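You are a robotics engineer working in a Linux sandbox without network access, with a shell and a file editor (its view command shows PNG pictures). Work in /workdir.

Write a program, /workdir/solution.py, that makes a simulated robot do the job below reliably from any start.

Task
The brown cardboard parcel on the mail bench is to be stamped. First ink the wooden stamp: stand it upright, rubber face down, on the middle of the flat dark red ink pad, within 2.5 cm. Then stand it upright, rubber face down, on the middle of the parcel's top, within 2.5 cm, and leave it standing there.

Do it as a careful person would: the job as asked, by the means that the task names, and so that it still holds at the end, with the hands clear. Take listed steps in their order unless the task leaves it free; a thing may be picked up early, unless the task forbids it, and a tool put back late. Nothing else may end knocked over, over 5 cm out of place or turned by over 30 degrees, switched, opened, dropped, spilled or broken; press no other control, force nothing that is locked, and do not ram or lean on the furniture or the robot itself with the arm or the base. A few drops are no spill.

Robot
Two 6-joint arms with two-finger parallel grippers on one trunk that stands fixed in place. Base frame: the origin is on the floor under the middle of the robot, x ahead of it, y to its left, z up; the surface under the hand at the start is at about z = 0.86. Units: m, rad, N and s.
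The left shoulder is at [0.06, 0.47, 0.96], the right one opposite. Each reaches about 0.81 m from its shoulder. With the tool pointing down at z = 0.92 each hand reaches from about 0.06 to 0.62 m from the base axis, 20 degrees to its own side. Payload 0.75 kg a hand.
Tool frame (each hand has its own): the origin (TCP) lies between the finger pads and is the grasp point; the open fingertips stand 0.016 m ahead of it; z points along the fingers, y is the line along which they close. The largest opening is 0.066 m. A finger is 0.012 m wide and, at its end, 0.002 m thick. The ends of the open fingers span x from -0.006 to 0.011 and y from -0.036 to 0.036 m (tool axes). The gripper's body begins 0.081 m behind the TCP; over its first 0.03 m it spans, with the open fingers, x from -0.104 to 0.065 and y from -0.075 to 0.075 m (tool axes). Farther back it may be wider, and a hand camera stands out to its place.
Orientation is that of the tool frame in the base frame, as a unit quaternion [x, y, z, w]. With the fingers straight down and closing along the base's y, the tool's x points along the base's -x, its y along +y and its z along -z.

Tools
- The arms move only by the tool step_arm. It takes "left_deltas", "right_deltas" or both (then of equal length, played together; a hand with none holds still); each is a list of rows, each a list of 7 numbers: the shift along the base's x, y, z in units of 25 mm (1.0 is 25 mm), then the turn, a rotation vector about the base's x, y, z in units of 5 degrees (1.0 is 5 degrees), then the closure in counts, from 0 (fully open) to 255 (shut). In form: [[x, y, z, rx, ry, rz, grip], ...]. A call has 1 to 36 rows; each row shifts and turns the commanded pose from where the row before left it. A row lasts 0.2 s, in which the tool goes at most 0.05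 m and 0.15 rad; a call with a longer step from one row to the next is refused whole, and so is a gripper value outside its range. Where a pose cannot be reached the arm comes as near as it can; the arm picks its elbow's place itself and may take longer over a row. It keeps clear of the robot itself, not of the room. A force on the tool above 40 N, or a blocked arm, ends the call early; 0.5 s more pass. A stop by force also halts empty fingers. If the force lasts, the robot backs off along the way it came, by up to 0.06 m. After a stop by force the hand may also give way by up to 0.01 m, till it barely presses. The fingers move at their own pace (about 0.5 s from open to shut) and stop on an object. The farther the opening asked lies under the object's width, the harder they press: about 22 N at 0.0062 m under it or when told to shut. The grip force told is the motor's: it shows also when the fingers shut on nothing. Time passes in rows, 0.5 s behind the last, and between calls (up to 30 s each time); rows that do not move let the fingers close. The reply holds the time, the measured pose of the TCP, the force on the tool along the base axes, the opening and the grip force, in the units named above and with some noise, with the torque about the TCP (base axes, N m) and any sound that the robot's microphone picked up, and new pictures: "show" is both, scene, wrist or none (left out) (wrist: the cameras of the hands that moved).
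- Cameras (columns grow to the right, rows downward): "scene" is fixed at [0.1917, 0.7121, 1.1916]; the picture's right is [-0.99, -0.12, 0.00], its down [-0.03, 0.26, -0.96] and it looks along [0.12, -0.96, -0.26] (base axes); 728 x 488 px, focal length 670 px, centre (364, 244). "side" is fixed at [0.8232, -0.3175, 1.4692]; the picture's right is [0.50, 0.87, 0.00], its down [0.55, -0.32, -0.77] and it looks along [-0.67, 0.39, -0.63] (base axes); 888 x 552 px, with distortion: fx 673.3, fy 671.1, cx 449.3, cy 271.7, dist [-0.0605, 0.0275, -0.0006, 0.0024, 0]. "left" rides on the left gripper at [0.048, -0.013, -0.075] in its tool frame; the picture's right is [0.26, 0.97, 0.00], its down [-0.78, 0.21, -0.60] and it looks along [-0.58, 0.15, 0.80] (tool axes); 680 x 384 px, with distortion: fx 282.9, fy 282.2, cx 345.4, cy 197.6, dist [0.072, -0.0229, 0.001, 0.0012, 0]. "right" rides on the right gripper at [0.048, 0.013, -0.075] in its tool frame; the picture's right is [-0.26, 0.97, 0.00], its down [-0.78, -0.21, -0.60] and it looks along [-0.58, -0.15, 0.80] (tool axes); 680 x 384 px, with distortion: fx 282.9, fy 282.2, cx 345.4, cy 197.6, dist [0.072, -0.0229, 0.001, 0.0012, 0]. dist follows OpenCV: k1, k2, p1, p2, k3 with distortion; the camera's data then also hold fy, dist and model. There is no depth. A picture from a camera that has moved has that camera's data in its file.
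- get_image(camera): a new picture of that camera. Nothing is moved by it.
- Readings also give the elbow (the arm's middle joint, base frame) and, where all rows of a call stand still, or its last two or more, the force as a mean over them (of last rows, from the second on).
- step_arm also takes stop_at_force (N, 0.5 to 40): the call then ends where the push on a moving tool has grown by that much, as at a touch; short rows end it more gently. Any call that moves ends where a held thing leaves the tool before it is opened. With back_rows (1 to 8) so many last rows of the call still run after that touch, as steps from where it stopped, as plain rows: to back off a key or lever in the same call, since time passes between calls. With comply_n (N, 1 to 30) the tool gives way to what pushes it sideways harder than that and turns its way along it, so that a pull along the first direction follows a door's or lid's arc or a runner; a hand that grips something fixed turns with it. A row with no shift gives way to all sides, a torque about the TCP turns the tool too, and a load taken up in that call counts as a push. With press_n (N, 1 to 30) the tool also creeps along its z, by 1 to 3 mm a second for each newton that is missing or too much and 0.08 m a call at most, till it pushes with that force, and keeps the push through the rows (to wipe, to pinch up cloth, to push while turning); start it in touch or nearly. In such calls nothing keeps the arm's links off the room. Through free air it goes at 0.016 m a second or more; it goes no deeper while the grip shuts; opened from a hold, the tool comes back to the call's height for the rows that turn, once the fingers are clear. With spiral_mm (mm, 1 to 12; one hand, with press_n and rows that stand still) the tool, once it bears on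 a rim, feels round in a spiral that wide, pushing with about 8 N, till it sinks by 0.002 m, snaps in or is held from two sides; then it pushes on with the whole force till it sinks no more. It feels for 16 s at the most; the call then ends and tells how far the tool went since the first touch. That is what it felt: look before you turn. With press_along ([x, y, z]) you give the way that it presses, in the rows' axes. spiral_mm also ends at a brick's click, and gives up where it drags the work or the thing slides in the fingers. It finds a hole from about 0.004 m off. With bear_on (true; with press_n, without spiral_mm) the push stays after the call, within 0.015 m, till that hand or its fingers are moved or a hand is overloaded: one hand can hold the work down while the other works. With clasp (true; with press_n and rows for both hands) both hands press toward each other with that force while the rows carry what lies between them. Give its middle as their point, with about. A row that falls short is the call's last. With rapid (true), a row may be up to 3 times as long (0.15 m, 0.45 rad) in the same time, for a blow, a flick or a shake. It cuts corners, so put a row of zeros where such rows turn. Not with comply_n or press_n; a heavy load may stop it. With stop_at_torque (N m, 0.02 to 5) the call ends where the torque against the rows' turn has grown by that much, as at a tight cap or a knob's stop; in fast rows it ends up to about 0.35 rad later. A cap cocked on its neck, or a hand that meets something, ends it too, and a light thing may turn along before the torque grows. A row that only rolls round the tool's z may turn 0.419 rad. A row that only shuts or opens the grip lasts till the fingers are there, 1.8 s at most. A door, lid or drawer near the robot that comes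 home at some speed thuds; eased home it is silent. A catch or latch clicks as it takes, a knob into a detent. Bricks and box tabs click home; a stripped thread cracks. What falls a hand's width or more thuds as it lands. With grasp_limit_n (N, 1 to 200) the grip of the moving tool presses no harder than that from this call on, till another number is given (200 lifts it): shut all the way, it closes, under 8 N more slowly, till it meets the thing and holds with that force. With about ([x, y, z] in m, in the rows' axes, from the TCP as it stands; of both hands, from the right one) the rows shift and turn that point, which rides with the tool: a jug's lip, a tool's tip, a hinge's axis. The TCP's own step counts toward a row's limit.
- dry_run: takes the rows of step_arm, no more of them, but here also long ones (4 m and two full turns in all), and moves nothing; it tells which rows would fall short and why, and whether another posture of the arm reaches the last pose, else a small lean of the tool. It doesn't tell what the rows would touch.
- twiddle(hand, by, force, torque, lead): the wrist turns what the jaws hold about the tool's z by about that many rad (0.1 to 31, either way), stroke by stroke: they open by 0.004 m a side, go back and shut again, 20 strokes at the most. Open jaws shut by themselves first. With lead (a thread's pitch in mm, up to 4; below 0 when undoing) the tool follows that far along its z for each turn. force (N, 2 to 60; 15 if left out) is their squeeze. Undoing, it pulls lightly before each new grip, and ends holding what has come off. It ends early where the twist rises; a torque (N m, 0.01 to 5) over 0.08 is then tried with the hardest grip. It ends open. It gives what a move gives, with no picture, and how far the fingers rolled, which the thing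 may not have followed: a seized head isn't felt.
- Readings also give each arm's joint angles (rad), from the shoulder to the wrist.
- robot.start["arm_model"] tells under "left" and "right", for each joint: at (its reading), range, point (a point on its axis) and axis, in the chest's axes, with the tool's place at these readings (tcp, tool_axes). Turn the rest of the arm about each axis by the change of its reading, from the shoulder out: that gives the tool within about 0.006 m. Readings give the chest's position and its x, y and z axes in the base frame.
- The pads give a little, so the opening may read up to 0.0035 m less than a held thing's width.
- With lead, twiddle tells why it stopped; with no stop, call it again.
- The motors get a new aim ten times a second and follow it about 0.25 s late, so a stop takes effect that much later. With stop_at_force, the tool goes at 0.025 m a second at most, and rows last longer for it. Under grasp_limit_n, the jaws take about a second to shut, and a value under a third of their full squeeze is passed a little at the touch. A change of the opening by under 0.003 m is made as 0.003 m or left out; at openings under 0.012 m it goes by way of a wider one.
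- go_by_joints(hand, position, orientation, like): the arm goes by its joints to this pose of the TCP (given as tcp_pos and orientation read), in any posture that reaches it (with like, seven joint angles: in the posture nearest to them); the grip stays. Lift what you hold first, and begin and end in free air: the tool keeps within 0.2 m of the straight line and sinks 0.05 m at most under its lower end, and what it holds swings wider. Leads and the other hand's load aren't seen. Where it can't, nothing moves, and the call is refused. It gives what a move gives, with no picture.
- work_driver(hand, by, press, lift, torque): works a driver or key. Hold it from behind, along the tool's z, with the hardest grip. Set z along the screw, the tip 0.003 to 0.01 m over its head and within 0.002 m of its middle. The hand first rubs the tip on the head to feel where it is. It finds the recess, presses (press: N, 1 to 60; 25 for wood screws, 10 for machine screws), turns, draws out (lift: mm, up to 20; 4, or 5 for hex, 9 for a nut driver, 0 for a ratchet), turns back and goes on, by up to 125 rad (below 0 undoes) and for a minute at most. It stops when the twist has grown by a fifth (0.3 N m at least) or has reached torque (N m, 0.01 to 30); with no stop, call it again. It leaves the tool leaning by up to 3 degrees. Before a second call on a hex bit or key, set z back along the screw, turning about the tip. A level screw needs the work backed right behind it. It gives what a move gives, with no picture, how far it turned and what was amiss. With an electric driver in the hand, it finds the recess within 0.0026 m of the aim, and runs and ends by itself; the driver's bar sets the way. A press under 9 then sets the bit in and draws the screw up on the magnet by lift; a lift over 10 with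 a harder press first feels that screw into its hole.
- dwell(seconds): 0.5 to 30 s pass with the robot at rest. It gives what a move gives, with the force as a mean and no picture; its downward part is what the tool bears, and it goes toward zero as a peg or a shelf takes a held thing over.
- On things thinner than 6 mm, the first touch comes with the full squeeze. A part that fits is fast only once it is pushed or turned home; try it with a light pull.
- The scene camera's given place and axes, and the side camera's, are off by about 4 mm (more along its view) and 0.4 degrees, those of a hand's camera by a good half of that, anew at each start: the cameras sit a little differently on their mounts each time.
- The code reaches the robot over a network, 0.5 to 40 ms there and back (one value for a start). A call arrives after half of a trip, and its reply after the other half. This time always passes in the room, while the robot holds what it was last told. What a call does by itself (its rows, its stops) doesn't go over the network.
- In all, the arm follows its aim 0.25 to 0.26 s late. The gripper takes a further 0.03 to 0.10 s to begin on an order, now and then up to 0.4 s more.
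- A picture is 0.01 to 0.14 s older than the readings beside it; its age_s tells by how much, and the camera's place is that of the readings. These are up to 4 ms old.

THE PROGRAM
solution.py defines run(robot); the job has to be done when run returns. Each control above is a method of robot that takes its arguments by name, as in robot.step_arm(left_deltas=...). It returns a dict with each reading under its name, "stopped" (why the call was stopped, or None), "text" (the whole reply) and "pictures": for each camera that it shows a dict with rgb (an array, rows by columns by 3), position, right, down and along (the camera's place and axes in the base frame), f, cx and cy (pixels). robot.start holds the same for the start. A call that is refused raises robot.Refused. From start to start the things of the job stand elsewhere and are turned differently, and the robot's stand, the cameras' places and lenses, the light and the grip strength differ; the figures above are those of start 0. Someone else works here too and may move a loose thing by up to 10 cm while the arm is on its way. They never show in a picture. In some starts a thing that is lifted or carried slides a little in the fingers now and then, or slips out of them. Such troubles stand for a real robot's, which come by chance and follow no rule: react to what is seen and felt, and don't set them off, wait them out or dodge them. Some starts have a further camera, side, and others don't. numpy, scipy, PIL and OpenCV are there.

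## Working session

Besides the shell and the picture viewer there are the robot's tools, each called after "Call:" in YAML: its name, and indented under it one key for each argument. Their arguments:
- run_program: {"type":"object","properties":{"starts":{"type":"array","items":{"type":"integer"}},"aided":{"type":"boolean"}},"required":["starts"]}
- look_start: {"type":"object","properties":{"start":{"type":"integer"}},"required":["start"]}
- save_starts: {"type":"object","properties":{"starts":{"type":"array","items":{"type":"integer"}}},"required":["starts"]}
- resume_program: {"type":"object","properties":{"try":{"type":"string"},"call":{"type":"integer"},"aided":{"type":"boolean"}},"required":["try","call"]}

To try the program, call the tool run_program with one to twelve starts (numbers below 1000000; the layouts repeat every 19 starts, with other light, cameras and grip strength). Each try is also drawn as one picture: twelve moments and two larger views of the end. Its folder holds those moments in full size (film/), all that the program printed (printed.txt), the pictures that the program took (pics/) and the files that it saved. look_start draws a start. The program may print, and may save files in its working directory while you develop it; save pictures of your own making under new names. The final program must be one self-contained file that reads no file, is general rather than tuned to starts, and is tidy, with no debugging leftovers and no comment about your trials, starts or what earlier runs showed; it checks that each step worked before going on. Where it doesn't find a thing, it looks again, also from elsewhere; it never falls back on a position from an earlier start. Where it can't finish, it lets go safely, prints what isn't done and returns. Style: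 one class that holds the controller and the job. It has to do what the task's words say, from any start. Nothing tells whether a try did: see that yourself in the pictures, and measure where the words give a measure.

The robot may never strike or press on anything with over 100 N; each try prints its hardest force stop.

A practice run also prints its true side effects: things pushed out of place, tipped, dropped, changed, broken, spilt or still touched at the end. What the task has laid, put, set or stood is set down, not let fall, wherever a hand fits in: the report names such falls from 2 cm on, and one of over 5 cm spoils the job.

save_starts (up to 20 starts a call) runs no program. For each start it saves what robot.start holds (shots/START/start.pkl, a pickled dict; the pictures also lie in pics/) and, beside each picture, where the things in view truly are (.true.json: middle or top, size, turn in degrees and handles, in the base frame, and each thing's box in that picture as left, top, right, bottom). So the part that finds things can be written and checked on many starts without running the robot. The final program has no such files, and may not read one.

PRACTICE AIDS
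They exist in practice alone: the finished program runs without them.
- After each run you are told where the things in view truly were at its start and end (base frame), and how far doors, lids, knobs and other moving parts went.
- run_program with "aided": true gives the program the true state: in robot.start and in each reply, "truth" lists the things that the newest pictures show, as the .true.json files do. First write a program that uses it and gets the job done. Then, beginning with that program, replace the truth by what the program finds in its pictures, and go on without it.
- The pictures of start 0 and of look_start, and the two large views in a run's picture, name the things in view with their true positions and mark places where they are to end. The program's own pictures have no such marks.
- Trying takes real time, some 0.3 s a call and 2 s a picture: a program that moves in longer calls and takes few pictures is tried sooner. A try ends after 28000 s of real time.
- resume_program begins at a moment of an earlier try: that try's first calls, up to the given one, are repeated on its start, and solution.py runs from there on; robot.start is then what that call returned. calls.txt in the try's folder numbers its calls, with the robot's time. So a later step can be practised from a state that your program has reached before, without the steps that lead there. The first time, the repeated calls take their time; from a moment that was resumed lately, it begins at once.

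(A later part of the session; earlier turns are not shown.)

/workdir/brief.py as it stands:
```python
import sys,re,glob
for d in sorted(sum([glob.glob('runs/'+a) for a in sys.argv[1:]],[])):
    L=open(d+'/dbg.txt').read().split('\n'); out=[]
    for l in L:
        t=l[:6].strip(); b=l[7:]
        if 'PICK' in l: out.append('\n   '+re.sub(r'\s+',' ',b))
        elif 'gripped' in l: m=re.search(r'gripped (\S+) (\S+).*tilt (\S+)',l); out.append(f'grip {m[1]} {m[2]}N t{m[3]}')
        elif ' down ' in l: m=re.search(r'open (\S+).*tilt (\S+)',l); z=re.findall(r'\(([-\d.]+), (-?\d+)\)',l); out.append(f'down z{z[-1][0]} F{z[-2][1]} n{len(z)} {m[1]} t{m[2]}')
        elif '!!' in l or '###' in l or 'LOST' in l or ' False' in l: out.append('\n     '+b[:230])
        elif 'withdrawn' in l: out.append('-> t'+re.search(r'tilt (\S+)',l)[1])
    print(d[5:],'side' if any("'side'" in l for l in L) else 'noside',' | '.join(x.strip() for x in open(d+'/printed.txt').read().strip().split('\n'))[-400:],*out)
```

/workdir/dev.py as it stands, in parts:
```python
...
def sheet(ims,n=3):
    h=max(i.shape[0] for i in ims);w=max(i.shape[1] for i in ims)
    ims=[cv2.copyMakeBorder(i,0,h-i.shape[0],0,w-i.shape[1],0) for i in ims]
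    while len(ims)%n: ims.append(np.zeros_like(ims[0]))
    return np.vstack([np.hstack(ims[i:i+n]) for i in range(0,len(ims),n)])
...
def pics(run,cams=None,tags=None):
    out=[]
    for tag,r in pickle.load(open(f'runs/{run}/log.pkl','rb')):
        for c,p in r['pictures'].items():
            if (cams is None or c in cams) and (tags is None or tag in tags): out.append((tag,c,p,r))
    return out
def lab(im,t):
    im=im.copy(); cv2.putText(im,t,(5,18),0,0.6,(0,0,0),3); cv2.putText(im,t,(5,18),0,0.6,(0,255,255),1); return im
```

Call:
run_program:
  starts: [43,28,33,35,45]
  aided: true

```text
start 43: the program ran to its end; ended at 888 s after 313 calls; force stops 8, the hardest at 40 N; side effects: paid stamp tipped; paid stamp was let fall 4 cm into its place; picture: runs/015_start43/film.png
truly, at the start (base frame, m): paid stamp middle [0.495, -0.018, 0.896], turned -90.0 degrees; ink pad middle [0.331, 0.135, 0.866], turned -53.0 degrees; parcel middle [0.454, -0.183, 0.895], turned -109.0 degrees; colored pencil middle [0.57, -0.3, 0.864], turned -90.0 degrees; gadget drawer middle [0.436, -0.215, 0.735], slid to 0.0 (shut 0.0, open 0.336); stationery drawer middle [0.436, 0.195, 0.735], slid to 0.0 (shut 0.0, open 0.336); colored pencil middle [0.61, -0.3, 0.864], turned -90.0 degrees; plastic card middle [0.565, 0.26, 0.861], turned -90.0 degrees; dog tracker middle [0.63, 0.16, 0.87], turned -10.0 degrees; pencil sharpener crank middle [0.62, -0.41, 0.952], turned to 0.0 degrees (shut 0.0, open 360.0); letter middle [0.68, -0.13, 0.861], turned -88.0 degrees
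truly, at the end (base frame, m): paid stamp middle [0.616, 0.099, 0.882], turned -127.0 degrees; ink pad middle [0.331, 0.135, 0.866], turned -53.0 degrees; parcel middle [0.454, -0.183, 0.895], turned -109.0 degrees; nickel coin middle [0.559, 0.37, 0.861], turned 123.0 degrees; pencil sharpener crank middle [0.62, -0.41, 0.952], turned to 0.0 degrees (shut 0.0, open 360.0); dime coin middle [0.56, 0.426, 0.861], turned 68.0 degrees; colored pencil middle [0.57, -0.3, 0.864], turned -90.0 degrees; quarter coin middle [0.562, 0.459, 0.861], turned -90.0 degrees; plastic card middle [0.565, 0.26, 0.861], turned -90.0 degrees; quarter coin middle [0.565, 0.507, 0.861], turned 67.0 degrees; colored pencil middle [0.61, -0.3, 0.864], turned -90.0 degrees
truly, parts that move: gadget drawer slides from 0 (shut) to 336 (open) mm: 0 at the start, 0 to 0 on the way, 0 at the end; stationery drawer slides from 0 (shut) to 336 (open) mm: 0 at the start, 0 to 0 on the way, 0 at the end; pencil sharpener crank turns from 0 (shut) to 360 (open) degrees: 0 at the start, 0 to 0 on the way, 0 at the end; weather radio crank turns from 0 (shut) to 360 (open) degrees: 0 at the start, 0 to 0 on the way, 0 at the end; coin counter clear button slides from 0 (shut) to 2 (open) mm: -0 at the start, -0 to -0 on the way, -0 at the end
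pad true offset [1, -5] t 68.8
Setback: the stamp slipped out of the fingers
Setback: the stamp does not lie where it was seen
Setback: the stamp does not lie where it was seen
Setback: the left arm was stopped in row 9 (left hand): the held thing left the tool; the commanded pose is now the measured one
Setback: the stamp does not lie where it was seen
Setback: the stamp does not lie where it was seen
Setback: the stamp does not lie where it was seen
Setback: the stamp does not lie where it was seen
Setback: the stamp does not lie where it was seen
Setback: the stamp does not lie where it was seen
Setback: the stamp does not lie where it was seen
Setback: the stamp does not lie where it was seen
Setback: the stamp does not lie where it was seen
Not done: the stamp is not inked, and the parcel not stamped.

start 28: the program ran to its end; ended at 313 s after 182 calls; force stops 0; side effects: none; picture: runs/015_start28/film.png
truly, at the start (base frame, m): paid stamp middle [0.495, 0.007, 0.896], turned -90.0 degrees; ink pad middle [0.301, 0.187, 0.866], turned -158.0 degrees; parcel middle [0.398, -0.136, 0.895], turned -172.0 degrees; plastic card middle [0.515, 0.26, 0.861], turned -90.0 degrees; stationery drawer middle [0.386, 0.195, 0.735], slid to 0.0 (shut 0.0, open 0.336); dog tracker middle [0.58, 0.16, 0.87], turned -10.0 degrees; colored pencil middle [0.52, -0.3, 0.864], turned -90.0 degrees; gadget drawer middle [0.386, -0.215, 0.735], slid to 0.0 (shut 0.0, open 0.336); plastic card middle [0.59, 0.26, 0.861], turned -91.0 degrees; phone middle [0.63, 0.07, 0.865], turned -82.0 degrees; colored pencil middle [0.56, -0.3, 0.864], turned -90.0 degrees; letter middle [0.63, -0.13, 0.861], turned -88.0 degrees
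truly, at the end (base frame, m): paid stamp middle [0.396, -0.142, 0.966], turned 143.0 degrees; ink pad middle [0.302, 0.187, 0.866], turned -158.0 degrees; parcel middle [0.399, -0.143, 0.895], turned -172.0 degrees; pencil sharpener crank middle [0.57, -0.41, 0.952], turned to 0.0 degrees (shut 0.0, open 360.0); colored pencil middle [0.52, -0.3, 0.864], turned -90.0 degrees; plastic card middle [0.515, 0.26, 0.861], turned -90.0 degrees; colored pencil middle [0.56, -0.3, 0.864], turned -90.0 degrees; plastic card middle [0.59, 0.26, 0.861], turned -91.0 degrees; gadget drawer middle [0.386, -0.215, 0.735], slid to 0.0 (shut 0.0, open 0.336); stationery drawer middle [0.386, 0.195, 0.735], slid to 0.0 (shut 0.0, open 0.336)
truly, parts that move: stationery drawer slides from 0 (shut) to 336 (open) mm: 0 at the start, 0 to 0 on the way, 0 at the end; gadget drawer slides from 0 (shut) to 336 (open) mm: 0 at the start, 0 to 0 on the way, 0 at the end; pencil sharpener crank turns from 0 (shut) to 360 (open) degrees: 0 at the start, 0 to 0 on the way, 0 at the end; weather radio crank turns from 0 (shut) to 360 (open) degrees: 0 at the start, 0 to 0 on the way, 0 at the end; weather radio switch slides from 0 (shut) to 32 (open) mm: 0 at the start, 0 to 0 on the way, 0 at the end
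Setback: the stamp slipped out of the fingers
pad true offset [1, -2] t 223.0
parcel true offset [-3, 1] t 295.8
Done: the inked stamp stands on the middle of the parcel.

start 33: the program ran to its end; ended at 651 s after 269 calls; force stops 1, the hardest at 40 N; side effects: paid stamp tipped; picture: runs/015_start33/film.png
truly, at the start (base frame, m): paid stamp middle [0.299, -0.008, 0.896], turned -90.0 degrees; ink pad middle [0.399, 0.236, 0.866], turned -7.0 degrees; parcel middle [0.423, -0.024, 0.895], turned 63.0 degrees; plastic card middle [0.515, 0.26, 0.861], turned -90.0 degrees; nickel coin middle [0.509, 0.37, 0.861], turned 123.0 degrees; colored pencil middle [0.52, -0.3, 0.864], turned -90.0 degrees; dog tracker middle [0.58, 0.16, 0.87], turned -10.0 degrees; letter middle [0.63, -0.13, 0.861], turned -88.0 degrees; dime coin middle [0.51, 0.426, 0.861], turned 68.0 degrees; phone middle [0.63, 0.07, 0.865], turned -82.0 degrees; plastic card middle [0.59, 0.26, 0.861], turned -91.0 degrees; colored pencil middle [0.56, -0.3, 0.864], turned -90.0 degrees; quarter coin middle [0.512, 0.459, 0.861], turned -90.0 degrees
truly, at the end (base frame, m): paid stamp middle [0.469, 0.121, 0.876], turned 156.0 degrees; ink pad middle [0.398, 0.237, 0.866], turned -7.0 degrees; parcel middle [0.423, -0.024, 0.895], turned 63.0 degrees; nickel coin middle [0.509, 0.37, 0.861], turned 123.0 degrees; pencil sharpener crank middle [0.57, -0.41, 0.952], turned to 0.0 degrees (shut 0.0, open 360.0); dime coin middle [0.51, 0.426, 0.861], turned 68.0 degrees; quarter coin middle [0.512, 0.459, 0.861], turned -90.0 degrees; colored pencil middle [0.52, -0.3, 0.864], turned -90.0 degrees; plastic card middle [0.515, 0.26, 0.861], turned -90.0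 degrees; quarter coin middle [0.516, 0.506, 0.861], turned 67.0 degrees; colored pencil middle [0.56, -0.3, 0.864], turned -90.0 degrees; penny coin middle [0.577, 0.426, 0.861], turned 119.0 degrees; quarter coin middle [0.574, 0.464, 0.861], turned 1.0 degrees; penny coin middle [0.577, 0.508, 0.861], turned 45.0 degrees; plastic card middle [0.59, 0.26, 0.861], turned -91.0 degrees; gadget drawer middle [0.386, -0.215, 0.735], slid to 0.0 (shut 0.0, open 0.336)
truly, parts that move: pencil sharpener crank turns from 0 (shut) to 360 (open) degrees: 0 at the start, 0 to 0 on the way, 0 at the end; coin counter clear button slides from 0 (shut) to 2 (open) mm: -0 at the start, -0 to -0 on the way, -0 at the end; gadget drawer slides from 0 (shut) to 336 (open) mm: 0 at the start, 0 to 0 on the way, 0 at the end; stationery drawer slides from 0 (shut) to 336 (open) mm: 0 at the start, 0 to 0 on the way, 0 at the end; weather radio crank turns from 0 (shut) to 360 (open) degrees: 0 at the start, 0 to 0 on the way, 0 at the end
pad true offset [3, 10] t 81.1
Setback: the stamp slipped out of the fingers
Setback: the stamp does not lie where it was seen
Setback: the stamp does not lie where it was seen
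Setback: the stamp does not lie where it was seen
Setback: the stamp is not where it was seen
Setback: the stamp does not lie where it was seen
Setback: the stamp does not lie where it was seen
Setback: the stamp does not lie where it was seen
Setback: the stamp does not lie where it was seen
Setback: the stamp does not lie where it was seen
Setback: the stamp does not lie where it was seen
Setback: the stamp does not lie where it was seen
Setback: the stamp is not where it was seen
Not done: the stamp is not inked, and the parcel not stamped.

start 35: the program ran to its end; ended at 874 s after 357 calls; force stops 2, the hardest at 40 N; side effects: paid stamp tipped; paid stamp was let fall 3 cm into its place; picture: runs/015_start35/film.png
truly, at the start (base frame, m): paid stamp middle [0.306, 0.015, 0.896], turned -90.0 degrees; ink pad middle [0.413, 0.293, 0.866], turned 171.0 degrees; parcel middle [0.412, -0.135, 0.895], turned 13.0 degrees; plastic card middle [0.515, 0.26, 0.861], turned -90.0 degrees; dog tracker middle [0.58, 0.16, 0.87], turned -10.0 degrees; nickel coin middle [0.509, 0.37, 0.861], turned 123.0 degrees; plastic card middle [0.59, 0.26, 0.861], turned -91.0 degrees; dime coin middle [0.51, 0.426, 0.861], turned 68.0 degrees; phone middle [0.63, 0.07, 0.865], turned -82.0 degrees; gadget drawer middle [0.386, -0.215, 0.735], slid to 0.0 (shut 0.0, open 0.336); colored pencil middle [0.52, -0.3, 0.864], turned -90.0 degrees; quarter coin middle [0.512, 0.459, 0.861], turned -90.0 degrees; letter middle [0.63, -0.13, 0.861], turned -88.0 degrees; penny coin middle [0.577, 0.426, 0.861], turned 119.0 degrees; colored pencil middle [0.56, -0.3, 0.864], turned -90.0 degrees; quarter coin middle [0.515, 0.507, 0.861], turned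 67.0 degrees
truly, at the end (base frame, m): paid stamp middle [0.529, -0.314, 0.876], turned 74.0 degrees; ink pad middle [0.413, 0.293, 0.866], turned 171.0 degrees; parcel middle [0.304, -0.169, 0.895], turned 16.0 degrees; pencil sharpener crank middle [0.57, -0.41, 0.952], turned to 0.0 degrees (shut 0.0, open 360.0); nickel coin middle [0.509, 0.37, 0.861], turned 123.0 degrees; dime coin middle [0.51, 0.426, 0.861], turned 68.0 degrees; quarter coin middle [0.512, 0.459, 0.861], turned -90.0 degrees; colored pencil middle [0.531, -0.299, 0.864], turned -113.0 degrees; plastic card middle [0.515, 0.26, 0.861], turned -90.0 degrees; quarter coin middle [0.515, 0.507, 0.861], turned 67.0 degrees; penny coin middle [0.577, 0.426, 0.861], turned 119.0 degrees; quarter coin middle [0.574, 0.464, 0.861], turned 1.0 degrees; colored pencil middle [0.588, -0.304, 0.865], turned -102.0 degrees; penny coin middle [0.577, 0.508, 0.861], turned 45.0 degrees; gadget drawer middle [0.386, -0.215, 0.735], slid to 0.0 (shut 0.0, open 0.336); plastic card middle [0.59, 0.26, 0.861], turned -91.0 degrees
truly, parts that move: gadget drawer slides from 0 (shut) to 336 (open) mm: 0 at the start, 0 to 0 on the way, 0 at the end; pencil sharpener crank turns from 0 (shut) to 360 (open) degrees: 0 at the start, 0 to 0 on the way, 0 at the end; stationery drawer slides from 0 (shut) to 336 (open) mm: 0 at the start, 0 to 0 on the way, 0 at the end; weather radio crank turns from 0 (shut) to 360 (open) degrees: 0 at the start, 0 to 0 on the way, 0 at the end; right key safe wheel turns from 0 (shut) to 324 (open) degrees: 0 at the start, 0 to 0 on the way, 0 at the end; middle key safe wheel turns from 0 (shut) to 324 (open) degrees: 0 at the start, 0 to 0 on the way, 0 at the end; left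 key safe wheel turns from 0 (shut) to 324 (open) degrees: 0 at the start, 0 to 0 on the way, 0 at the end; weather radio switch slides from 0 (shut) to 32 (open) mm: 0 at the start, 0 to 0 on the way, 0 at the end
Setback: the stamp slipped out of the fingers
Setback: the stamp is not where it was seen
Setback: the stamp is not where it was seen
Setback: the stamp is not where it was seen
Setback: the stamp is not where it was seen
Setback: the right arm was stopped in row 14 (right hand): the held thing left the tool; the commanded pose is now the measured one
Setback: the stamp does not lie where it was seen
Setback: the stamp is not where it was seen
Setback: the right arm was stopped in row 7 (right hand): the held thing left the tool; the commanded pose is now the measured one
Setback: the stamp is not where it was seen
Setback: the stamp is not where it was seen
Setback: the stamp is not where it was seen
Setback: the right arm was stopped in row 12 (right hand): the held thing left the tool; the commanded pose is now the measured one
Setback: the stamp does not lie where it was seen
Not done: the stamp is not inked, and the parcel not stamped.

start 45: the program ran to its end; ended at 637 s after 273 calls; force stops 1, the hardest at 40 N; side effects: paid stamp tipped; paid stamp was dropped, not set down; picture: runs/015_start45/film.png
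truly, at the start (base frame, m): paid stamp middle [0.412, 0.045, 0.896], turned -90.0 degrees; ink pad middle [0.295, 0.208, 0.866], turned -7.0 degrees; parcel middle [0.395, -0.22, 0.895], turned -113.0 degrees; plastic card middle [0.515, 0.26, 0.861], turned -90.0 degrees; dog tracker middle [0.58, 0.16, 0.87], turned -10.0 degrees; colored pencil middle [0.52, -0.3, 0.864], turned -90.0 degrees; colored pencil middle [0.56, -0.3, 0.864], turned -90.0 degrees; plastic card middle [0.59, 0.26, 0.861], turned -91.0 degrees; letter middle [0.63, -0.13, 0.861], turned -88.0 degrees; nickel coin middle [0.509, 0.37, 0.861], turned 123.0 degrees; phone middle [0.63, 0.07, 0.865], turned -82.0 degrees
truly, at the end (base frame, m): paid stamp middle [0.263, 0.126, 0.876], turned 5.0 degrees; ink pad middle [0.295, 0.208, 0.866], turned -7.0 degrees; parcel middle [0.395, -0.22, 0.895], turned -113.0 degrees; pencil sharpener crank middle [0.57, -0.41, 0.952], turned to 0.0 degrees (shut 0.0, open 360.0); colored pencil middle [0.52, -0.3, 0.864], turned -90.0 degrees; plastic card middle [0.515, 0.26, 0.861], turned -90.0 degrees; dog tracker middle [0.58, 0.16, 0.87], turned -10.0 degrees; colored pencil middle [0.56, -0.3, 0.864], turned -90.0 degrees; phone middle [0.63, 0.07, 0.865], turned -82.0 degrees; plastic card middle [0.59, 0.26, 0.861], turned -91.0 degrees; nickel coin middle [0.509, 0.37, 0.861], turned 123.0 degrees
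truly, parts that move: pencil sharpener crank turns from 0 (shut) to 360 (open) degrees: 0 at the start, 0 to 0 on the way, 0 at the end; weather radio crank turns from 0 (shut) to 360 (open) degrees: 0 at the start, 0 to 0 on the way, 0 at the end; stationery drawer slides from 0 (shut) to 336 (open) mm: 0 at the start, 0 to 0 on the way, 0 at the end; gadget drawer slides from 0 (shut) to 336 (open) mm: 0 at the start, 0 to 0 on the way, 0 at the end
pad true offset [-1, 2] t 72.0
Setback: the stamp slipped out of the fingers
Setback: the stamp does not lie where it was seen
Setback: the stamp does not lie where it was seen
Setback: the stamp does not lie where it was seen
Setback: the stamp does not lie where it was seen
Setback: the stamp does not lie where it was seen
Setback: the stamp does not lie where it was seen
Setback: the stamp does not lie where it was seen
Setback: the stamp does not lie where it was seen
Setback: the stamp does not lie where it was seen
Setback: the right arm was stopped in row 7 (right hand): the held thing left the tool; the commanded pose is now the measured one
Setback: the right arm was stopped in row 18 (right hand): the held thing left the tool; the commanded pose is now the measured one
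Setback: the left arm does not reach there
The hands are not clear: the left arm does not reach there
The hands are not clear: the left arm does not reach there
The hands are not clear: the left arm does not reach there
Not done: the stamp is not inked, and the parcel not stamped.
```

```bash
cd /workdir && python brief.py '015_*' | cut -c1-200 | sed 's/^\(015_start[0-9]* [a-z]*\).*/\1/'
```

```text
015_start28 noside
     #0 ### MODE 2 
   #2 PICK left [ 0. 0. 30.] grip 0.0262 22.0N t2 
     #24 !! ['heard: thud'] 
     #25 ### TESTDROP stamp [365, -10, 876] tilt 91 yaw -30.0 -> t91 
     #37   locate stamp True [357, -41, 874] err [-8, -31, -1] ev 0.34 [('right', 0.7)] None False 
     #37 ### STANDUP axis [-0.52 -0.85  0.05] stamp [365, -10, 876] tilt 91 yaw -30.0 
     #40   locate stamp True [359, -37, 874] err [-6, -27, -1] ev 0.33 [('right', 0.69)] None False 
   #40 PICK right [-167. 0. -10.] grip 0.0278 21.9N t91 down z2.6 F10 n13 0.0278 t14 -> t0 
   #80 PICK left [0. 0. 8.] grip 0.0262 22.5N t2 
     #95   locate parcel False down z1.6 F14 n13 0.0262 t2 -> t0 
   #129 PICK right [ 0. 0. 44.] grip 0.0247 22.1N t0 down z-0.9 F10 n10 0.0247 t0 -> t0
015_start33 side
     #0 ### MODE 1 
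   #2 PICK left [0. 0. 8.] grip 0.0246 33.3N t2 down z6.1 F11 n8 0.0244 t2 -> t0 
   #58 PICK left [ 0. 0. 26.] grip 0.0246 33.4N t1 
     #77 ### TESTDROP stamp [409, 133, 876] tilt 91 yaw 155.0 -> t91 
     #90   locate stamp True [426, 152, 874] err [17, 19, -1] ev 0.59 [('side', 0.55), ('left', 0.62), ('right', 0.59)] None False 
     #90 ### STANDUP axis [ 0.79  0.54 -0.29] stamp [409, 133, 876] tilt 91 yaw 155.0 
     #93   locate stamp False -> t91 
     #103   locate stamp True [429, 153, 874] err [20, 20, -1] ev 0.56 [('side', 0.57), ('left', 0.61), ('right', 0.55)] None False 
     #103 ### STANDUP axis [ 0.76  0.63 -0.16] stamp [409, 133, 876] tilt 91 yaw 155.0 
     #106   locate stamp False -> t91 
     #116   locate stamp True [426, 151, 874] err [17, 18, -1] ev 0.54 [('side', 0.55), ('left', 0.61), ('right', 0.56)] None False 
     #116 ### STANDUP axis [0.49 0.86 0.11] stamp [409, 133, 876] tilt 91 yaw 155.0 
     #119   locate stamp False -> t91 
     #129   locate stamp True [425, 152, 874] err [16, 19, -1] ev 0.53 [('side', 0.54), ('left', 0.6), ('right', 0.56)] None False 
     #129 ### STANDUP axis [0.5  0.86 0.12] stamp [409, 133, 876] tilt 91 yaw 155.0 
     #132   locate stamp True [413, 142, 874] err [4, 9, -1] ev 0.26 [('left', 0.62)] None False 
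   #132 PICK left [110. 0. -30.] 
     #148 !! ['stopped in row 2 (left hand): the force on the tool passed its limit at 40 N (the readings are from after the stop); the commanded pose is now the measured one'] 
     #150   knob LOST [491, 141, 874] stamp [469, 121, 876] tilt 91 yaw 156.0 -> t91 
     #161   locate stamp True [480, 146, 874] err [11, 25, -1] ev 0.92 [('scene', 0.72), ('side', 0.56), ('left', 0.62), ('right', 0.64)] None False 
     #161 ### STANDUP axis [ 0.3   0.86 -0.42] stamp [469, 121, 876] tilt 91 yaw 156.0 
     #164   locate stamp False -> t91 
     #174   locate stamp True [481, 149, 874] err [12, 28, -1] ev 0.90 [('scene', 0.72), ('side', 0.56), ('left', 0.62), ('right', 0.65)] None False 
     #174 ### STANDUP axis [ 0.37  0.84 -0.38] stamp [469, 121, 876] tilt 91 yaw 156.0 
     #177   locate stamp False -> t91 
     #187   locate stamp True [481, 149, 874] err [12, 28, -1] ev 0.90 [('scene', 0.71), ('side', 0.56), ('left', 0.61), ('right', 0.66)] None False 
     #187 ### STANDUP axis [ 0.39  0.84 -0.37] stamp [469, 121, 876] tilt 91 yaw 156.0 
     #190   locate stamp False -> t91 
     #200   locate stamp True [480, 147, 874] err [11, 26, -1] ev 0.93 [('scene', 0.71), ('side', 0.59), ('left', 0.62), ('right', 0.65)] None False 
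     #200 ### STANDUP axis [ 0.39  0.84 -0.37] stamp [469, 121, 876] tilt 91 yaw 156.0 
     #203   locate stamp False -> t91 
     #213   locate stamp True [478, 157, 874] err [9, 36, -1] ev 0.72 [('scene', 0.71), ('left', 0.62), ('right', 0.64)] None False 
     #213 ### STANDUP axis [ 0.17  0.91 -0.39] stamp [469, 121, 876] tilt 91 yaw 156.0 
     #216   locate stamp False -> t91 
     #226   locate stamp True [482, 147, 874] err [13, 26, -1] ev 0.90 [('scene', 0.71), ('side', 0.55), ('left', 0.61), ('right', 0.68)] None False 
     #226 ### STANDUP axis [ 0.35  0.85 -0.4 ] stamp [469, 121, 876] tilt 91 yaw 156.0 
     #229   locate stamp False -> t91 
     #239   locate stamp True [480, 148, 874] err [11, 27, -1] ev 0.93 [('scene', 0.73), ('side', 0.6), ('left', 0.61), ('right', 0.64)] None False 
     #239 ### STANDUP axis [ 0.16  0.91 -0.39] stamp [469, 121, 876] tilt 91 yaw 156.0 
     #242   locate stamp False -> t91 
     #252   locate stamp True [481, 150, 874] err [12, 29, -1] ev 0.89 [('scene', 0.71), ('side', 0.56), ('left', 0.63), ('right', 0.65)] None False 
     #252 ### STANDUP axis [ 0.16  0.91 -0.38] stamp [469, 121, 876] tilt 91 yaw 156.0 
     #255   locate stamp True [473, 132, 874] err [4, 11, -1] ev 0.26 [('left', 0.62)] None False 
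   #255 PICK left [107. 0. -30.] 
     #264   knob LOST [487, 136, 863] stamp [469, 121, 876] tilt 91 yaw 156.0 -> t91
015_start35 noside
     #0 ### MODE 2 
   #2 PICK left [0. 0. 8.] grip 0.0241 33.3N t3 
     #15   locate parcel False 
     #21 ### TESTDROP stamp [391, -30, 876] tilt 91 yaw 36.0 -> t91 
     #33   locate stamp True [414, -60, 874] err [23, -30, -1] ev 0.35 [('right', 0.71)] None False 
     #33 ### STANDUP axis [ 0.58 -0.81  0.01] stamp [391, -30, 876] tilt 91 yaw 36.0 
     #36   locate stamp True [407, -55, 874] err [16, -25, -1] ev 0.27 [('right', 0.63)] None False 
   #36 PICK right [-100. 0. -2.] 
     #38 ### MOVED parcel [0.412, -0.135, 0.895] [0.354, -0.153, 0.895] 13.0 13.0 
     #40 ### MOVED parcel [0.353, -0.153, 0.895] [0.32, -0.164, 0.895] 13.0 13.0 
     #44   knob LOST [406, -59, 869] stamp [391, -30, 876] tilt 91 yaw 36.0 -> t91 
     #53   locate stamp True [396, -58, 874] err [5, -28, -1] ev 0.26 [('left', 0.63)] None False 
     #53 ### STANDUP axis [ 0.35 -0.85 -0.39] stamp [391, -30, 876] tilt 91 yaw 36.0 
     #56   locate stamp True [407, -55, 874] err [16, -25, -1] ev 0.35 [('right', 0.71)] None False 
   #56 PICK right [-110. 0. -26.] 
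     #61 !! ['stopped in row 4 (right hand): the force on the tool passed its limit at 40 N (the readings are from after the stop); the commanded pose is now the measured one'] 
     #62 ### MOVED parcel [0.321, -0.164, 0.895] [0.312, -0.168, 0.895] 12.0 12.0 
     #63 ### MOVED parcel [0.312, -0.168, 0.895] [0.308, -0.168, 0.895] 12.0 14.0 
     #67   knob LOST [411, -53, 841] stamp [391, -30, 876] tilt 91 yaw 36.0 -> t91 
     #77   locate stamp False 
     #81   locate stamp True [399, -66, 874] err [8, -36, -1] ev 0.58 [('left', 0.49), ('right', 0.48), ('right', 0.75)] None False 
     #81 ### STANDUP axis [ 0.7  -0.6  -0.39] stamp [391, -30, 876] tilt 91 yaw 36.0 
     #84   locate stamp True [406, -57, 874] err [15, -27, -1] ev 0.34 [('right', 0.7)] None False 
   #84 PICK right [-80. 0. -42.] 
     #99   knob LOST [410, -52, 864] stamp [391, -30, 876] tilt 91 yaw 36.0 -> t91 
     #109   locate stamp False 
     #113   locate stamp True [401, -66, 874] err [10, -36, -1] ev 0.58 [('left', 0.49), ('right', 0.47), ('right', 0.76)] None False 
     #113 ### STANDUP axis [ 0.69 -0.62 -0.37] stamp [391, -30, 876] tilt 91 yaw 36.0 
     #116   locate stamp True [406, -57, 874] err [15, -27, -1] ev 0.30 [('right', 0.66)] None False 
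   #116 PICK right [-104. 0. -14.] 
     #123   knob LOST [413, -58, 841] stamp [391, -30, 876] tilt 91 yaw 36.0 -> t91 
     #133   locate stamp False 
     #137   locate stamp True [405, -68, 874] err [14, -38, -1] ev 0.57 [('left', 0.5), ('right', 0.47), ('right', 0.76)] None False 
     #137 ### STANDUP axis [ 0.69 -0.62 -0.38] stamp [391, -30, 876] tilt 91 yaw 36.0 
     #140   locate stamp True [406, -56, 874] err [15, -26, -1] ev 0.31 [('right', 0.67)] None False 
   #140 PICK right [-104. 0. -14.] grip 0.0269 33.6N t92 
     #162 !! ['stopped in row 14 (right hand): the held thing left the tool; the commanded pose is now the measured one'] -> t91 
     #174   locate stamp True [502, -246, 874] err [38, -66, -1] ev 0.53 [('left', 0.8), ('right', 0.56)] None False 
     #174 ### STANDUP axis [ 0.64 -0.7  -0.32] stamp [464, -180, 876] tilt 91 yaw 10.0 
     #177   locate stamp False -> t91 
     #186   locate stamp True [462, -221, 874] err [-2, -41, -1] ev 0.68 [('left', 0.73), ('right', 0.67)] None False 
     #186 ### STANDUP axis [ 0.38 -0.84 -0.38] stamp [464, -180, 876] tilt 91 yaw 10.0 
     #189   locate stamp True [469, -209, 874] err [5, -29, -1] ev 0.34 [('right', 0.7)] None False 
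   #189 PICK right [-103. 0. -38.] 
     #205   knob LOST [471, -196, 841] stamp [464, -180, 876] tilt 91 yaw 10.0 -> t91 
     #215   locate stamp True [463, -214, 874] err [-1, -34, -1] ev 0.63 [('left', 0.71), ('right', 0.66)] None False 
     #215 ### STANDUP axis [ 0.2  -0.89 -0.42] stamp [464, -180, 876] tilt 91 yaw 10.0 
     #218   locate stamp True [465, -212, 874] err [1, -32, -1] ev 0.33 [('right', 0.69)] None False 
   #218 PICK right [-112. 0. -26.] grip 0.0275 33.1N t91 
     #232 !! ['stopped in row 7 (right hand): the held thing left the tool; the commanded pose is now the measured one'] -> t91 
     #244   locate stamp True [453, -229, 874] err [-5, -37, -1] ev 0.64 [('left', 0.69), ('right', 0.68)] None False 
     #244 ### STANDUP axis [ 0.09 -0.99  0.11] stamp [458, -192, 876] tilt 91 yaw 7.0 
     #247   locate stamp True [461, -221, 874] err [3, -29, -1] ev 0.32 [('right', 0.68)] None False 
   #247 PICK right [-105. 0. -38.] 
     #260   knob LOST [463, -206, 842] stamp [458, -192, 876] tilt 91 yaw 7.0 -> t91 
     #270   locate stamp True [454, -229, 874] err [-4, -37, -1] ev 0.64 [('left', 0.7), ('right', 0.68)] None False 
     #270 ### STANDUP axis [ 0.2  -0.89 -0.41] stamp [458, -192, 876] tilt 91 yaw 7.0 
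     #273   locate stamp True [458, -223, 874] err [0, -31, -1] ev 0.36 [('right', 0.72)] None False 
   #273 PICK right [-115. 0. -26.] 
     #279   knob LOST [465, -214, 851] stamp [458, -192, 876] tilt 91 yaw 7.0 -> t91 
     #289   locate stamp True [459, -236, 874] err [1, -44, -1] ev 0.67 [('left', 0.71), ('right', 0.69)] None False 
     #289 ### STANDUP axis [ 0.22 -0.89 -0.39] stamp [458, -192, 876] tilt 91 yaw 7.0 
     #292   locate stamp True [461, -221, 874] err [3, -29, -1] ev 0.35 [('right', 0.71)] None False 
   #292 PICK right [-105. 0. -38.] 
     #299   knob LOST [462, -213, 854] stamp [458, -192, 876] tilt 91 yaw 7.0 -> t91 
     #309   locate stamp True [459, -235, 874] err [1, -43, -1] ev 0.64 [('left', 0.72), ('right', 0.65)] None False 
     #309 ### STANDUP axis [ 0.22 -0.89 -0.4 ] stamp [458, -192, 876] tilt 91 yaw 7.0 
     #312   locate stamp True [458, -223, 874] err [0, -31, -1] ev 0.36 [('right', 0.72)] None False 
   #312 PICK right [-114. 0. -26.] grip 0.0275 33.3N t91 
     #330 !! ['stopped in row 12 (right hand): the held thing left the tool; the commanded pose is now the measured one'] -> t91 
     #341   locate stamp False 
     #345   locate stamp False 
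     #346 !! ['stopped in row 17 (left hand): the force on the tool passed its limit at 40 N (the readings are from after the stop) (hand on the other arm); the commanded pose is now the measured one'
     #350   locate stamp True [396, -217, 874] err [-133, 97, -1] ev 0.25 [('left', 0.46), ('left', 0.5), ('right', 0.47)] None False 
     #350 ### STANDUP axis [ 0.78  0.5  -0.38] stamp [529, -314, 876] tilt 91 yaw 74.0 
     #353   locate stamp False -> t91
015_start43 noside
     #0 ### MODE 1 
   #2 PICK left [ 0. 0. 30.] grip 0.0241 33.7N t1 down z0.1 F10 n11 0.0237 t3 -> t0 
   #49 PICK right [ 0. 0. 30.] grip 0.0263 33.2N t1 
     #69 !! ['heard: thud'] 
     #70 ### TESTDROP stamp [517, 53, 876] tilt 108 yaw 50.0 -> t108 
     #82   locate stamp True [528, 58, 874] err [11, 5, -2] ev 0.32 [('scene', 0.61), ('left', 0.45)] None False 
     #82 ### STANDUP axis [-0.34  0.87 -0.35] stamp [517, 53, 876] tilt 108 yaw 50.0 
     #85   locate stamp False -> t108 
     #94   locate stamp True [526, 60, 874] err [9, 7, -2] ev 0.62 [('scene', 0.61), ('left', 0.75)] None False 
     #94 ### STANDUP axis [0.12 0.98 0.12] stamp [517, 53, 876] tilt 108 yaw 50.0 
     #97   locate stamp False -> t108 
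     #106   locate stamp True [523, 67, 874] err [6, 14, -2] ev 0.57 [('scene', 0.61), ('left', 0.69)] None False 
     #106 ### STANDUP axis [0.1  0.99 0.11] stamp [517, 53, 876] tilt 108 yaw 50.0 
     #109   locate stamp True [531, 64, 874] err [14, 11, -2] ev 0.26 [('left', 0.62)] None False 
   #109 PICK left [118. 0. -38.] grip 0.0259 33.0N t110 
     #122 !! ['stopped in row 9 (left hand): the held thing left the tool; the commanded pose is now the measured one'] -> t79 
     #134   locate stamp False 
     #138   locate stamp False 
     #139 !! ['stopped in row 15 (left hand): the force on the tool passed its limit at 40 N (the readings are from after the stop) (hand on the other arm); the commanded pose is now the measured one'
     #143   locate stamp True [596, 109, 874] err [-20, 10, -12] ev 0.31 [('scene', 0.48), ('right', 0.47), ('right', 0.52)] None False 
     #143 ### STANDUP axis [ 0.95 -0.3   0.09] stamp [616, 99, 886] tilt 79 yaw -127.0 
     #146   locate stamp False -> t79 
     #155   locate stamp False 
     #159   locate stamp False 
     #160 !! ['stopped in row 16 (left hand): the force on the tool passed its limit at 40 N (the readings are from after the stop) (hand on the other arm); the commanded pose is now the measured one'
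     #164   locate stamp True [601, 99, 874] err [-15, 0, -12] ev 0.26 [('scene', 0.44), ('right', 0.44), ('right', 0.51)] None False 
     #164 ### STANDUP axis [ 0.95 -0.31  0.09] stamp [616, 99, 886] tilt 79 yaw -127.0 
     #167   locate stamp False -> t79 
     #176   locate stamp False 
     #180   locate stamp False 
     #181 !! ['stopped in row 16 (left hand): the force on the tool passed its limit at 40 N (the readings are from after the stop) (hand on the other arm); the commanded pose is now the measured one'
     #185   locate stamp True [598, 104, 874] err [-18, 5, -12] ev 0.29 [('scene', 0.47), ('right', 0.46), ('right', 0.53)] None False 
     #185 ### STANDUP axis [ 0.92 -0.37  0.14] stamp [616, 99, 886] tilt 79 yaw -127.0 
     #188   locate stamp False -> t79 
     #197   locate stamp False 
     #201   locate stamp False 
     #202 !! ['stopped in row 15 (left hand): the force on the tool passed its limit at 40 N (the readings are from after the stop) (hand on the other arm); the commanded pose is now the measured one'
     #206   locate stamp True [590, 73, 874] err [-26, -26, -12] ev 0.28 [('left', 0.38), ('right', 0.48), ('left', 0.49), ('right', 0.49)] None False 
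     #206 ### STANDUP axis [ 0.99 -0.02 -0.13] stamp [616, 99, 886] tilt 79 yaw -127.0 
     #209   locate stamp False -> t79 
     #218   locate stamp False 
     #222   locate stamp False 
     #223 !! ['stopped in row 16 (left hand): the force on the tool passed its limit at 40 N (the readings are from after the stop) (hand on the other arm); the commanded pose is now the measured one'
     #227   locate stamp True [593, 113, 874] err [-23, 14, -12] ev 0.27 [('scene', 0.49), ('right', 0.47), ('right', 0.51)] None False 
     #227 ### STANDUP axis [-0.86  0.39 -0.32] stamp [616, 99, 886] tilt 79 yaw -127.0 
     #230   locate stamp False -> t79 
     #239   locate stamp False 
     #243   locate stamp False 
     #244 !! ['stopped in row 16 (left hand): the force on the tool passed its limit at 40 N (the readings are from after the stop) (hand on the other arm); the commanded pose is now the measured one'
     #248   locate stamp True [603, 110, 874] err [-13, 11, -12] ev 0.32 [('scene', 0.47), ('right', 0.49), ('right', 0.53)] None False 
     #248 ### STANDUP axis [ 0.97 -0.25  0.06] stamp [616, 99, 886] tilt 79 yaw -127.0 
     #251   locate stamp False -> t79 
     #260   locate stamp False 
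     #264   locate stamp False 
     #265 !! ['stopped in row 16 (left hand): the force on the tool passed its limit at 40 N (the readings are from after the stop) (hand on the other arm); the commanded pose is now the measured one'
     #269   locate stamp True [610, 91, 874] err [-6, -8, -12] ev 0.36 [('right', 0.5), ('left', 0.49), ('right', 0.51)] None False 
     #269 ### STANDUP axis [ 0.99 -0.12 -0.  ] stamp [616, 99, 886] tilt 79 yaw -127.0 
     #272   locate stamp False -> t79 
     #281   locate stamp False 
     #285   locate stamp True [600, 87, 874] err [-16, -12, -12] ev 0.25 [('left', 0.42), ('right', 0.49), ('left', 0.49)] None False 
     #285 ### STANDUP axis [ 0.96 -0.24 -0.12] stamp [616, 99, 886] tilt 79 yaw -127.0 
     #288   locate stamp False -> t79 
     #297   locate stamp False 
     #301   locate stamp False 
     #302 !! ['stopped in row 16 (left hand): the force on the tool passed its limit at 40 N (the readings are from after the stop) (hand on the other arm); the commanded pose is now the measured one'
     #306   locate stamp True [651, 112, 874] err [35, 13, -12] ev 0.24 [('right', 0.46), ('right', 0.51)] None False 
     #306 ### STANDUP axis [ 0.92 -0.36  0.15] stamp [616, 99, 886] tilt 79 yaw -127.0 
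     #309   locate stamp False -> t79
015_start45 noside
     #0 ### MODE 1 
   #2 PICK left [0. 0. 8.] grip 0.0263 33.1N t0 down z-1.8 F16 n11 0.0263 t0 -> t0 
   #54 PICK right [ 0. 0. 50.] grip 0.0255 33.1N t0 
     #78 !! ['heard: thud'] 
     #79 ### TESTDROP stamp [232, -71, 876] tilt 108 yaw 48.0 -> t108 
     #91   locate stamp False 
     #95   locate stamp False 
     #96 !! ['stopped in row 16 (left hand): the force on the tool passed its limit at 40 N (the readings are from after the stop) (hand on the other arm); the commanded pose is now the measured one']
     #100   locate stamp True [201, -93, 874] err [-31, -22, -2] ev 0.30 [('right', 0.59), ('right', 0.47)] None False 
     #100 ### STANDUP axis [-0.61 -0.76 -0.22] stamp [232, -71, 876] tilt 108 yaw 48.0 
     #103   locate stamp False -> t108 
     #112   locate stamp True [202, -95, 874] err [-30, -24, -2] ev 0.43 [('left', 0.59), ('right', 0.58)] None False 
     #112 ### STANDUP axis [-0.64 -0.69 -0.33] stamp [232, -71, 876] tilt 108 yaw 48.0 
     #115   locate stamp False -> t108 
     #124   locate stamp True [202, -102, 874] err [-30, -31, -2] ev 0.45 [('left', 0.6), ('right', 0.59)] None False 
     #124 ### STANDUP axis [-0.32 -0.88 -0.34] stamp [232, -71, 876] tilt 108 yaw 48.0 
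     #127   locate stamp False -> t108 
     #136   locate stamp True [203, -103, 874] err [-29, -32, -2] ev 0.45 [('left', 0.61), ('right', 0.59)] None False 
     #136 ### STANDUP axis [-0.34 -0.87 -0.36] stamp [232, -71, 876] tilt 108 yaw 48.0 
     #139   locate stamp False -> t108 
     #148   locate stamp True [200, -112, 874] err [-32, -41, -2] ev 0.39 [('left', 0.59), ('right', 0.58)] None False 
     #148 ### STANDUP axis [-0.33 -0.87 -0.36] stamp [232, -71, 876] tilt 108 yaw 48.0 
     #151   locate stamp False -> t108 
     #160   locate stamp True [205, -102, 874] err [-27, -31, -2] ev 0.45 [('left', 0.61), ('right', 0.6)] None False 
     #160 ### STANDUP axis [-0.34 -0.87 -0.36] stamp [232, -71, 876] tilt 108 yaw 48.0 
     #163   locate stamp False -> t108 
     #172   locate stamp True [200, -112, 874] err [-32, -41, -2] ev 0.43 [('left', 0.61), ('right', 0.6)] None False 
     #172 ### STANDUP axis [-0.33 -0.87 -0.36] stamp [232, -71, 876] tilt 108 yaw 48.0 
     #175   locate stamp False -> t108 
     #184   locate stamp True [201, -96, 874] err [-31, -25, -2] ev 0.50 [('left', 0.62), ('right', 0.62)] None False 
     #184 ### STANDUP axis [-0.3  -0.9  -0.32] stamp [232, -71, 876] tilt 108 yaw 48.0 
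     #187   locate stamp False -> t108 
     #196   locate stamp True [203, -100, 874] err [-29, -29, -2] ev 0.43 [('left', 0.59), ('right', 0.58)] None False 
     #196 ### STANDUP axis [-0.32 -0.88 -0.34] stamp [232, -71, 876] tilt 108 yaw 48.0 
     #199   locate stamp False -> t108 
     #208   locate stamp True [205, -99, 874] err [-27, -28, -2] ev 0.48 [('left', 0.62), ('right', 0.61)] None False 
     #208 ### STANDUP axis [-0.32 -0.88 -0.34] stamp [232, -71, 876] tilt 108 yaw 48.0 
     #211   locate stamp True [206, -89, 874] err [-26, -18, -2] ev 0.24 [('right', 0.61)] None False 
   #211 PICK right [160. 0. -38.] grip 0.0277 33.2N t109 
     #224 !! ['stopped in row 7 (right hand): the held thing left the tool; the commanded pose is now the measured one'] -> t91 
     #236   locate stamp True [228, -126, 874] err [-32, -13, -1] ev 0.52 [('left', 0.62), ('right', 0.63)] None False 
     #236 ### STANDUP axis [-0.81 -0.58  0.06] stamp [260, -113, 876] tilt 91 yaw 134.0 
     #239   locate stamp True [233, -128, 874] err [-27, -15, -1] ev 0.27 [('right', 0.63)] None False 
   #239 PICK right [161. 0. -34.] grip 0.0283 32.3N t92 
     #254 !! ['stopped in row 18 (right hand): the held thing left the tool; the commanded pose is now the measured one'] -> t91 
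     #266   locate stamp True [256, 98, 874] err [-7, -28, -1] ev 0.69 [('scene', 0.6), ('left', 0.7), ('right', 0.54)] None False 
     #266 ### STANDUP axis [ 0.21 -0.88 -0.42] stamp [263, 126, 876] tilt 91 yaw 5.0 
     #269   locate stamp True [265, 94, 874] err [2, -32, -1] ev 0.35 [('left', 0.71)] None False 
   #269 PICK left [-20. 0. -38.] 
     #270 !! ['left hand out of reach, approached as far as the arm can: row 21 (row 21: joint 5 at its end (1 is at the shoulder); short by 0.005 m and 0.07 rad)'] 
     #271 !! ['left hand out of reach, approached as far as the arm can: row 1 (row 1: joint 5 at its end (1 is at the shoulder); short by 0.004 m and 0.0 rad)'] 
     #272 !! ['left hand out of reach, approached as far as the arm can: row 1 (row 1: joint 5 at its end (1 is at the shoulder); short by 0.004 m and 0.0 rad)'] 
     #273 !! ['left hand out of reach, approached as far as the arm can: row 2 (row 2: joint 5 at its end (1 is at the shoulder); short by 0.006 m and 0.0 rad)']
```

```bash
cd /workdir && python - <<'E'
from dev import *
want={'015_start33':(93,150,164),'015_start35':(36,44,67,99,177),'015_start43':(85,146),'015_start45':(103,239)}
ims=[]
for run,ns in want.items():
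    for tag,c,p,r in pics(run):
        if r['n'] in ns: ims.append(lab(p['rgb'][...,::-1],f"{run[4:]} {r['n']}"))
cv2.imwrite('tmp/o.png',cv2.resize(sheet(ims,3),None,fx=.62,fy=.62,interpolation=cv2.INTER_AREA))
E
```

```text
(no output)
```

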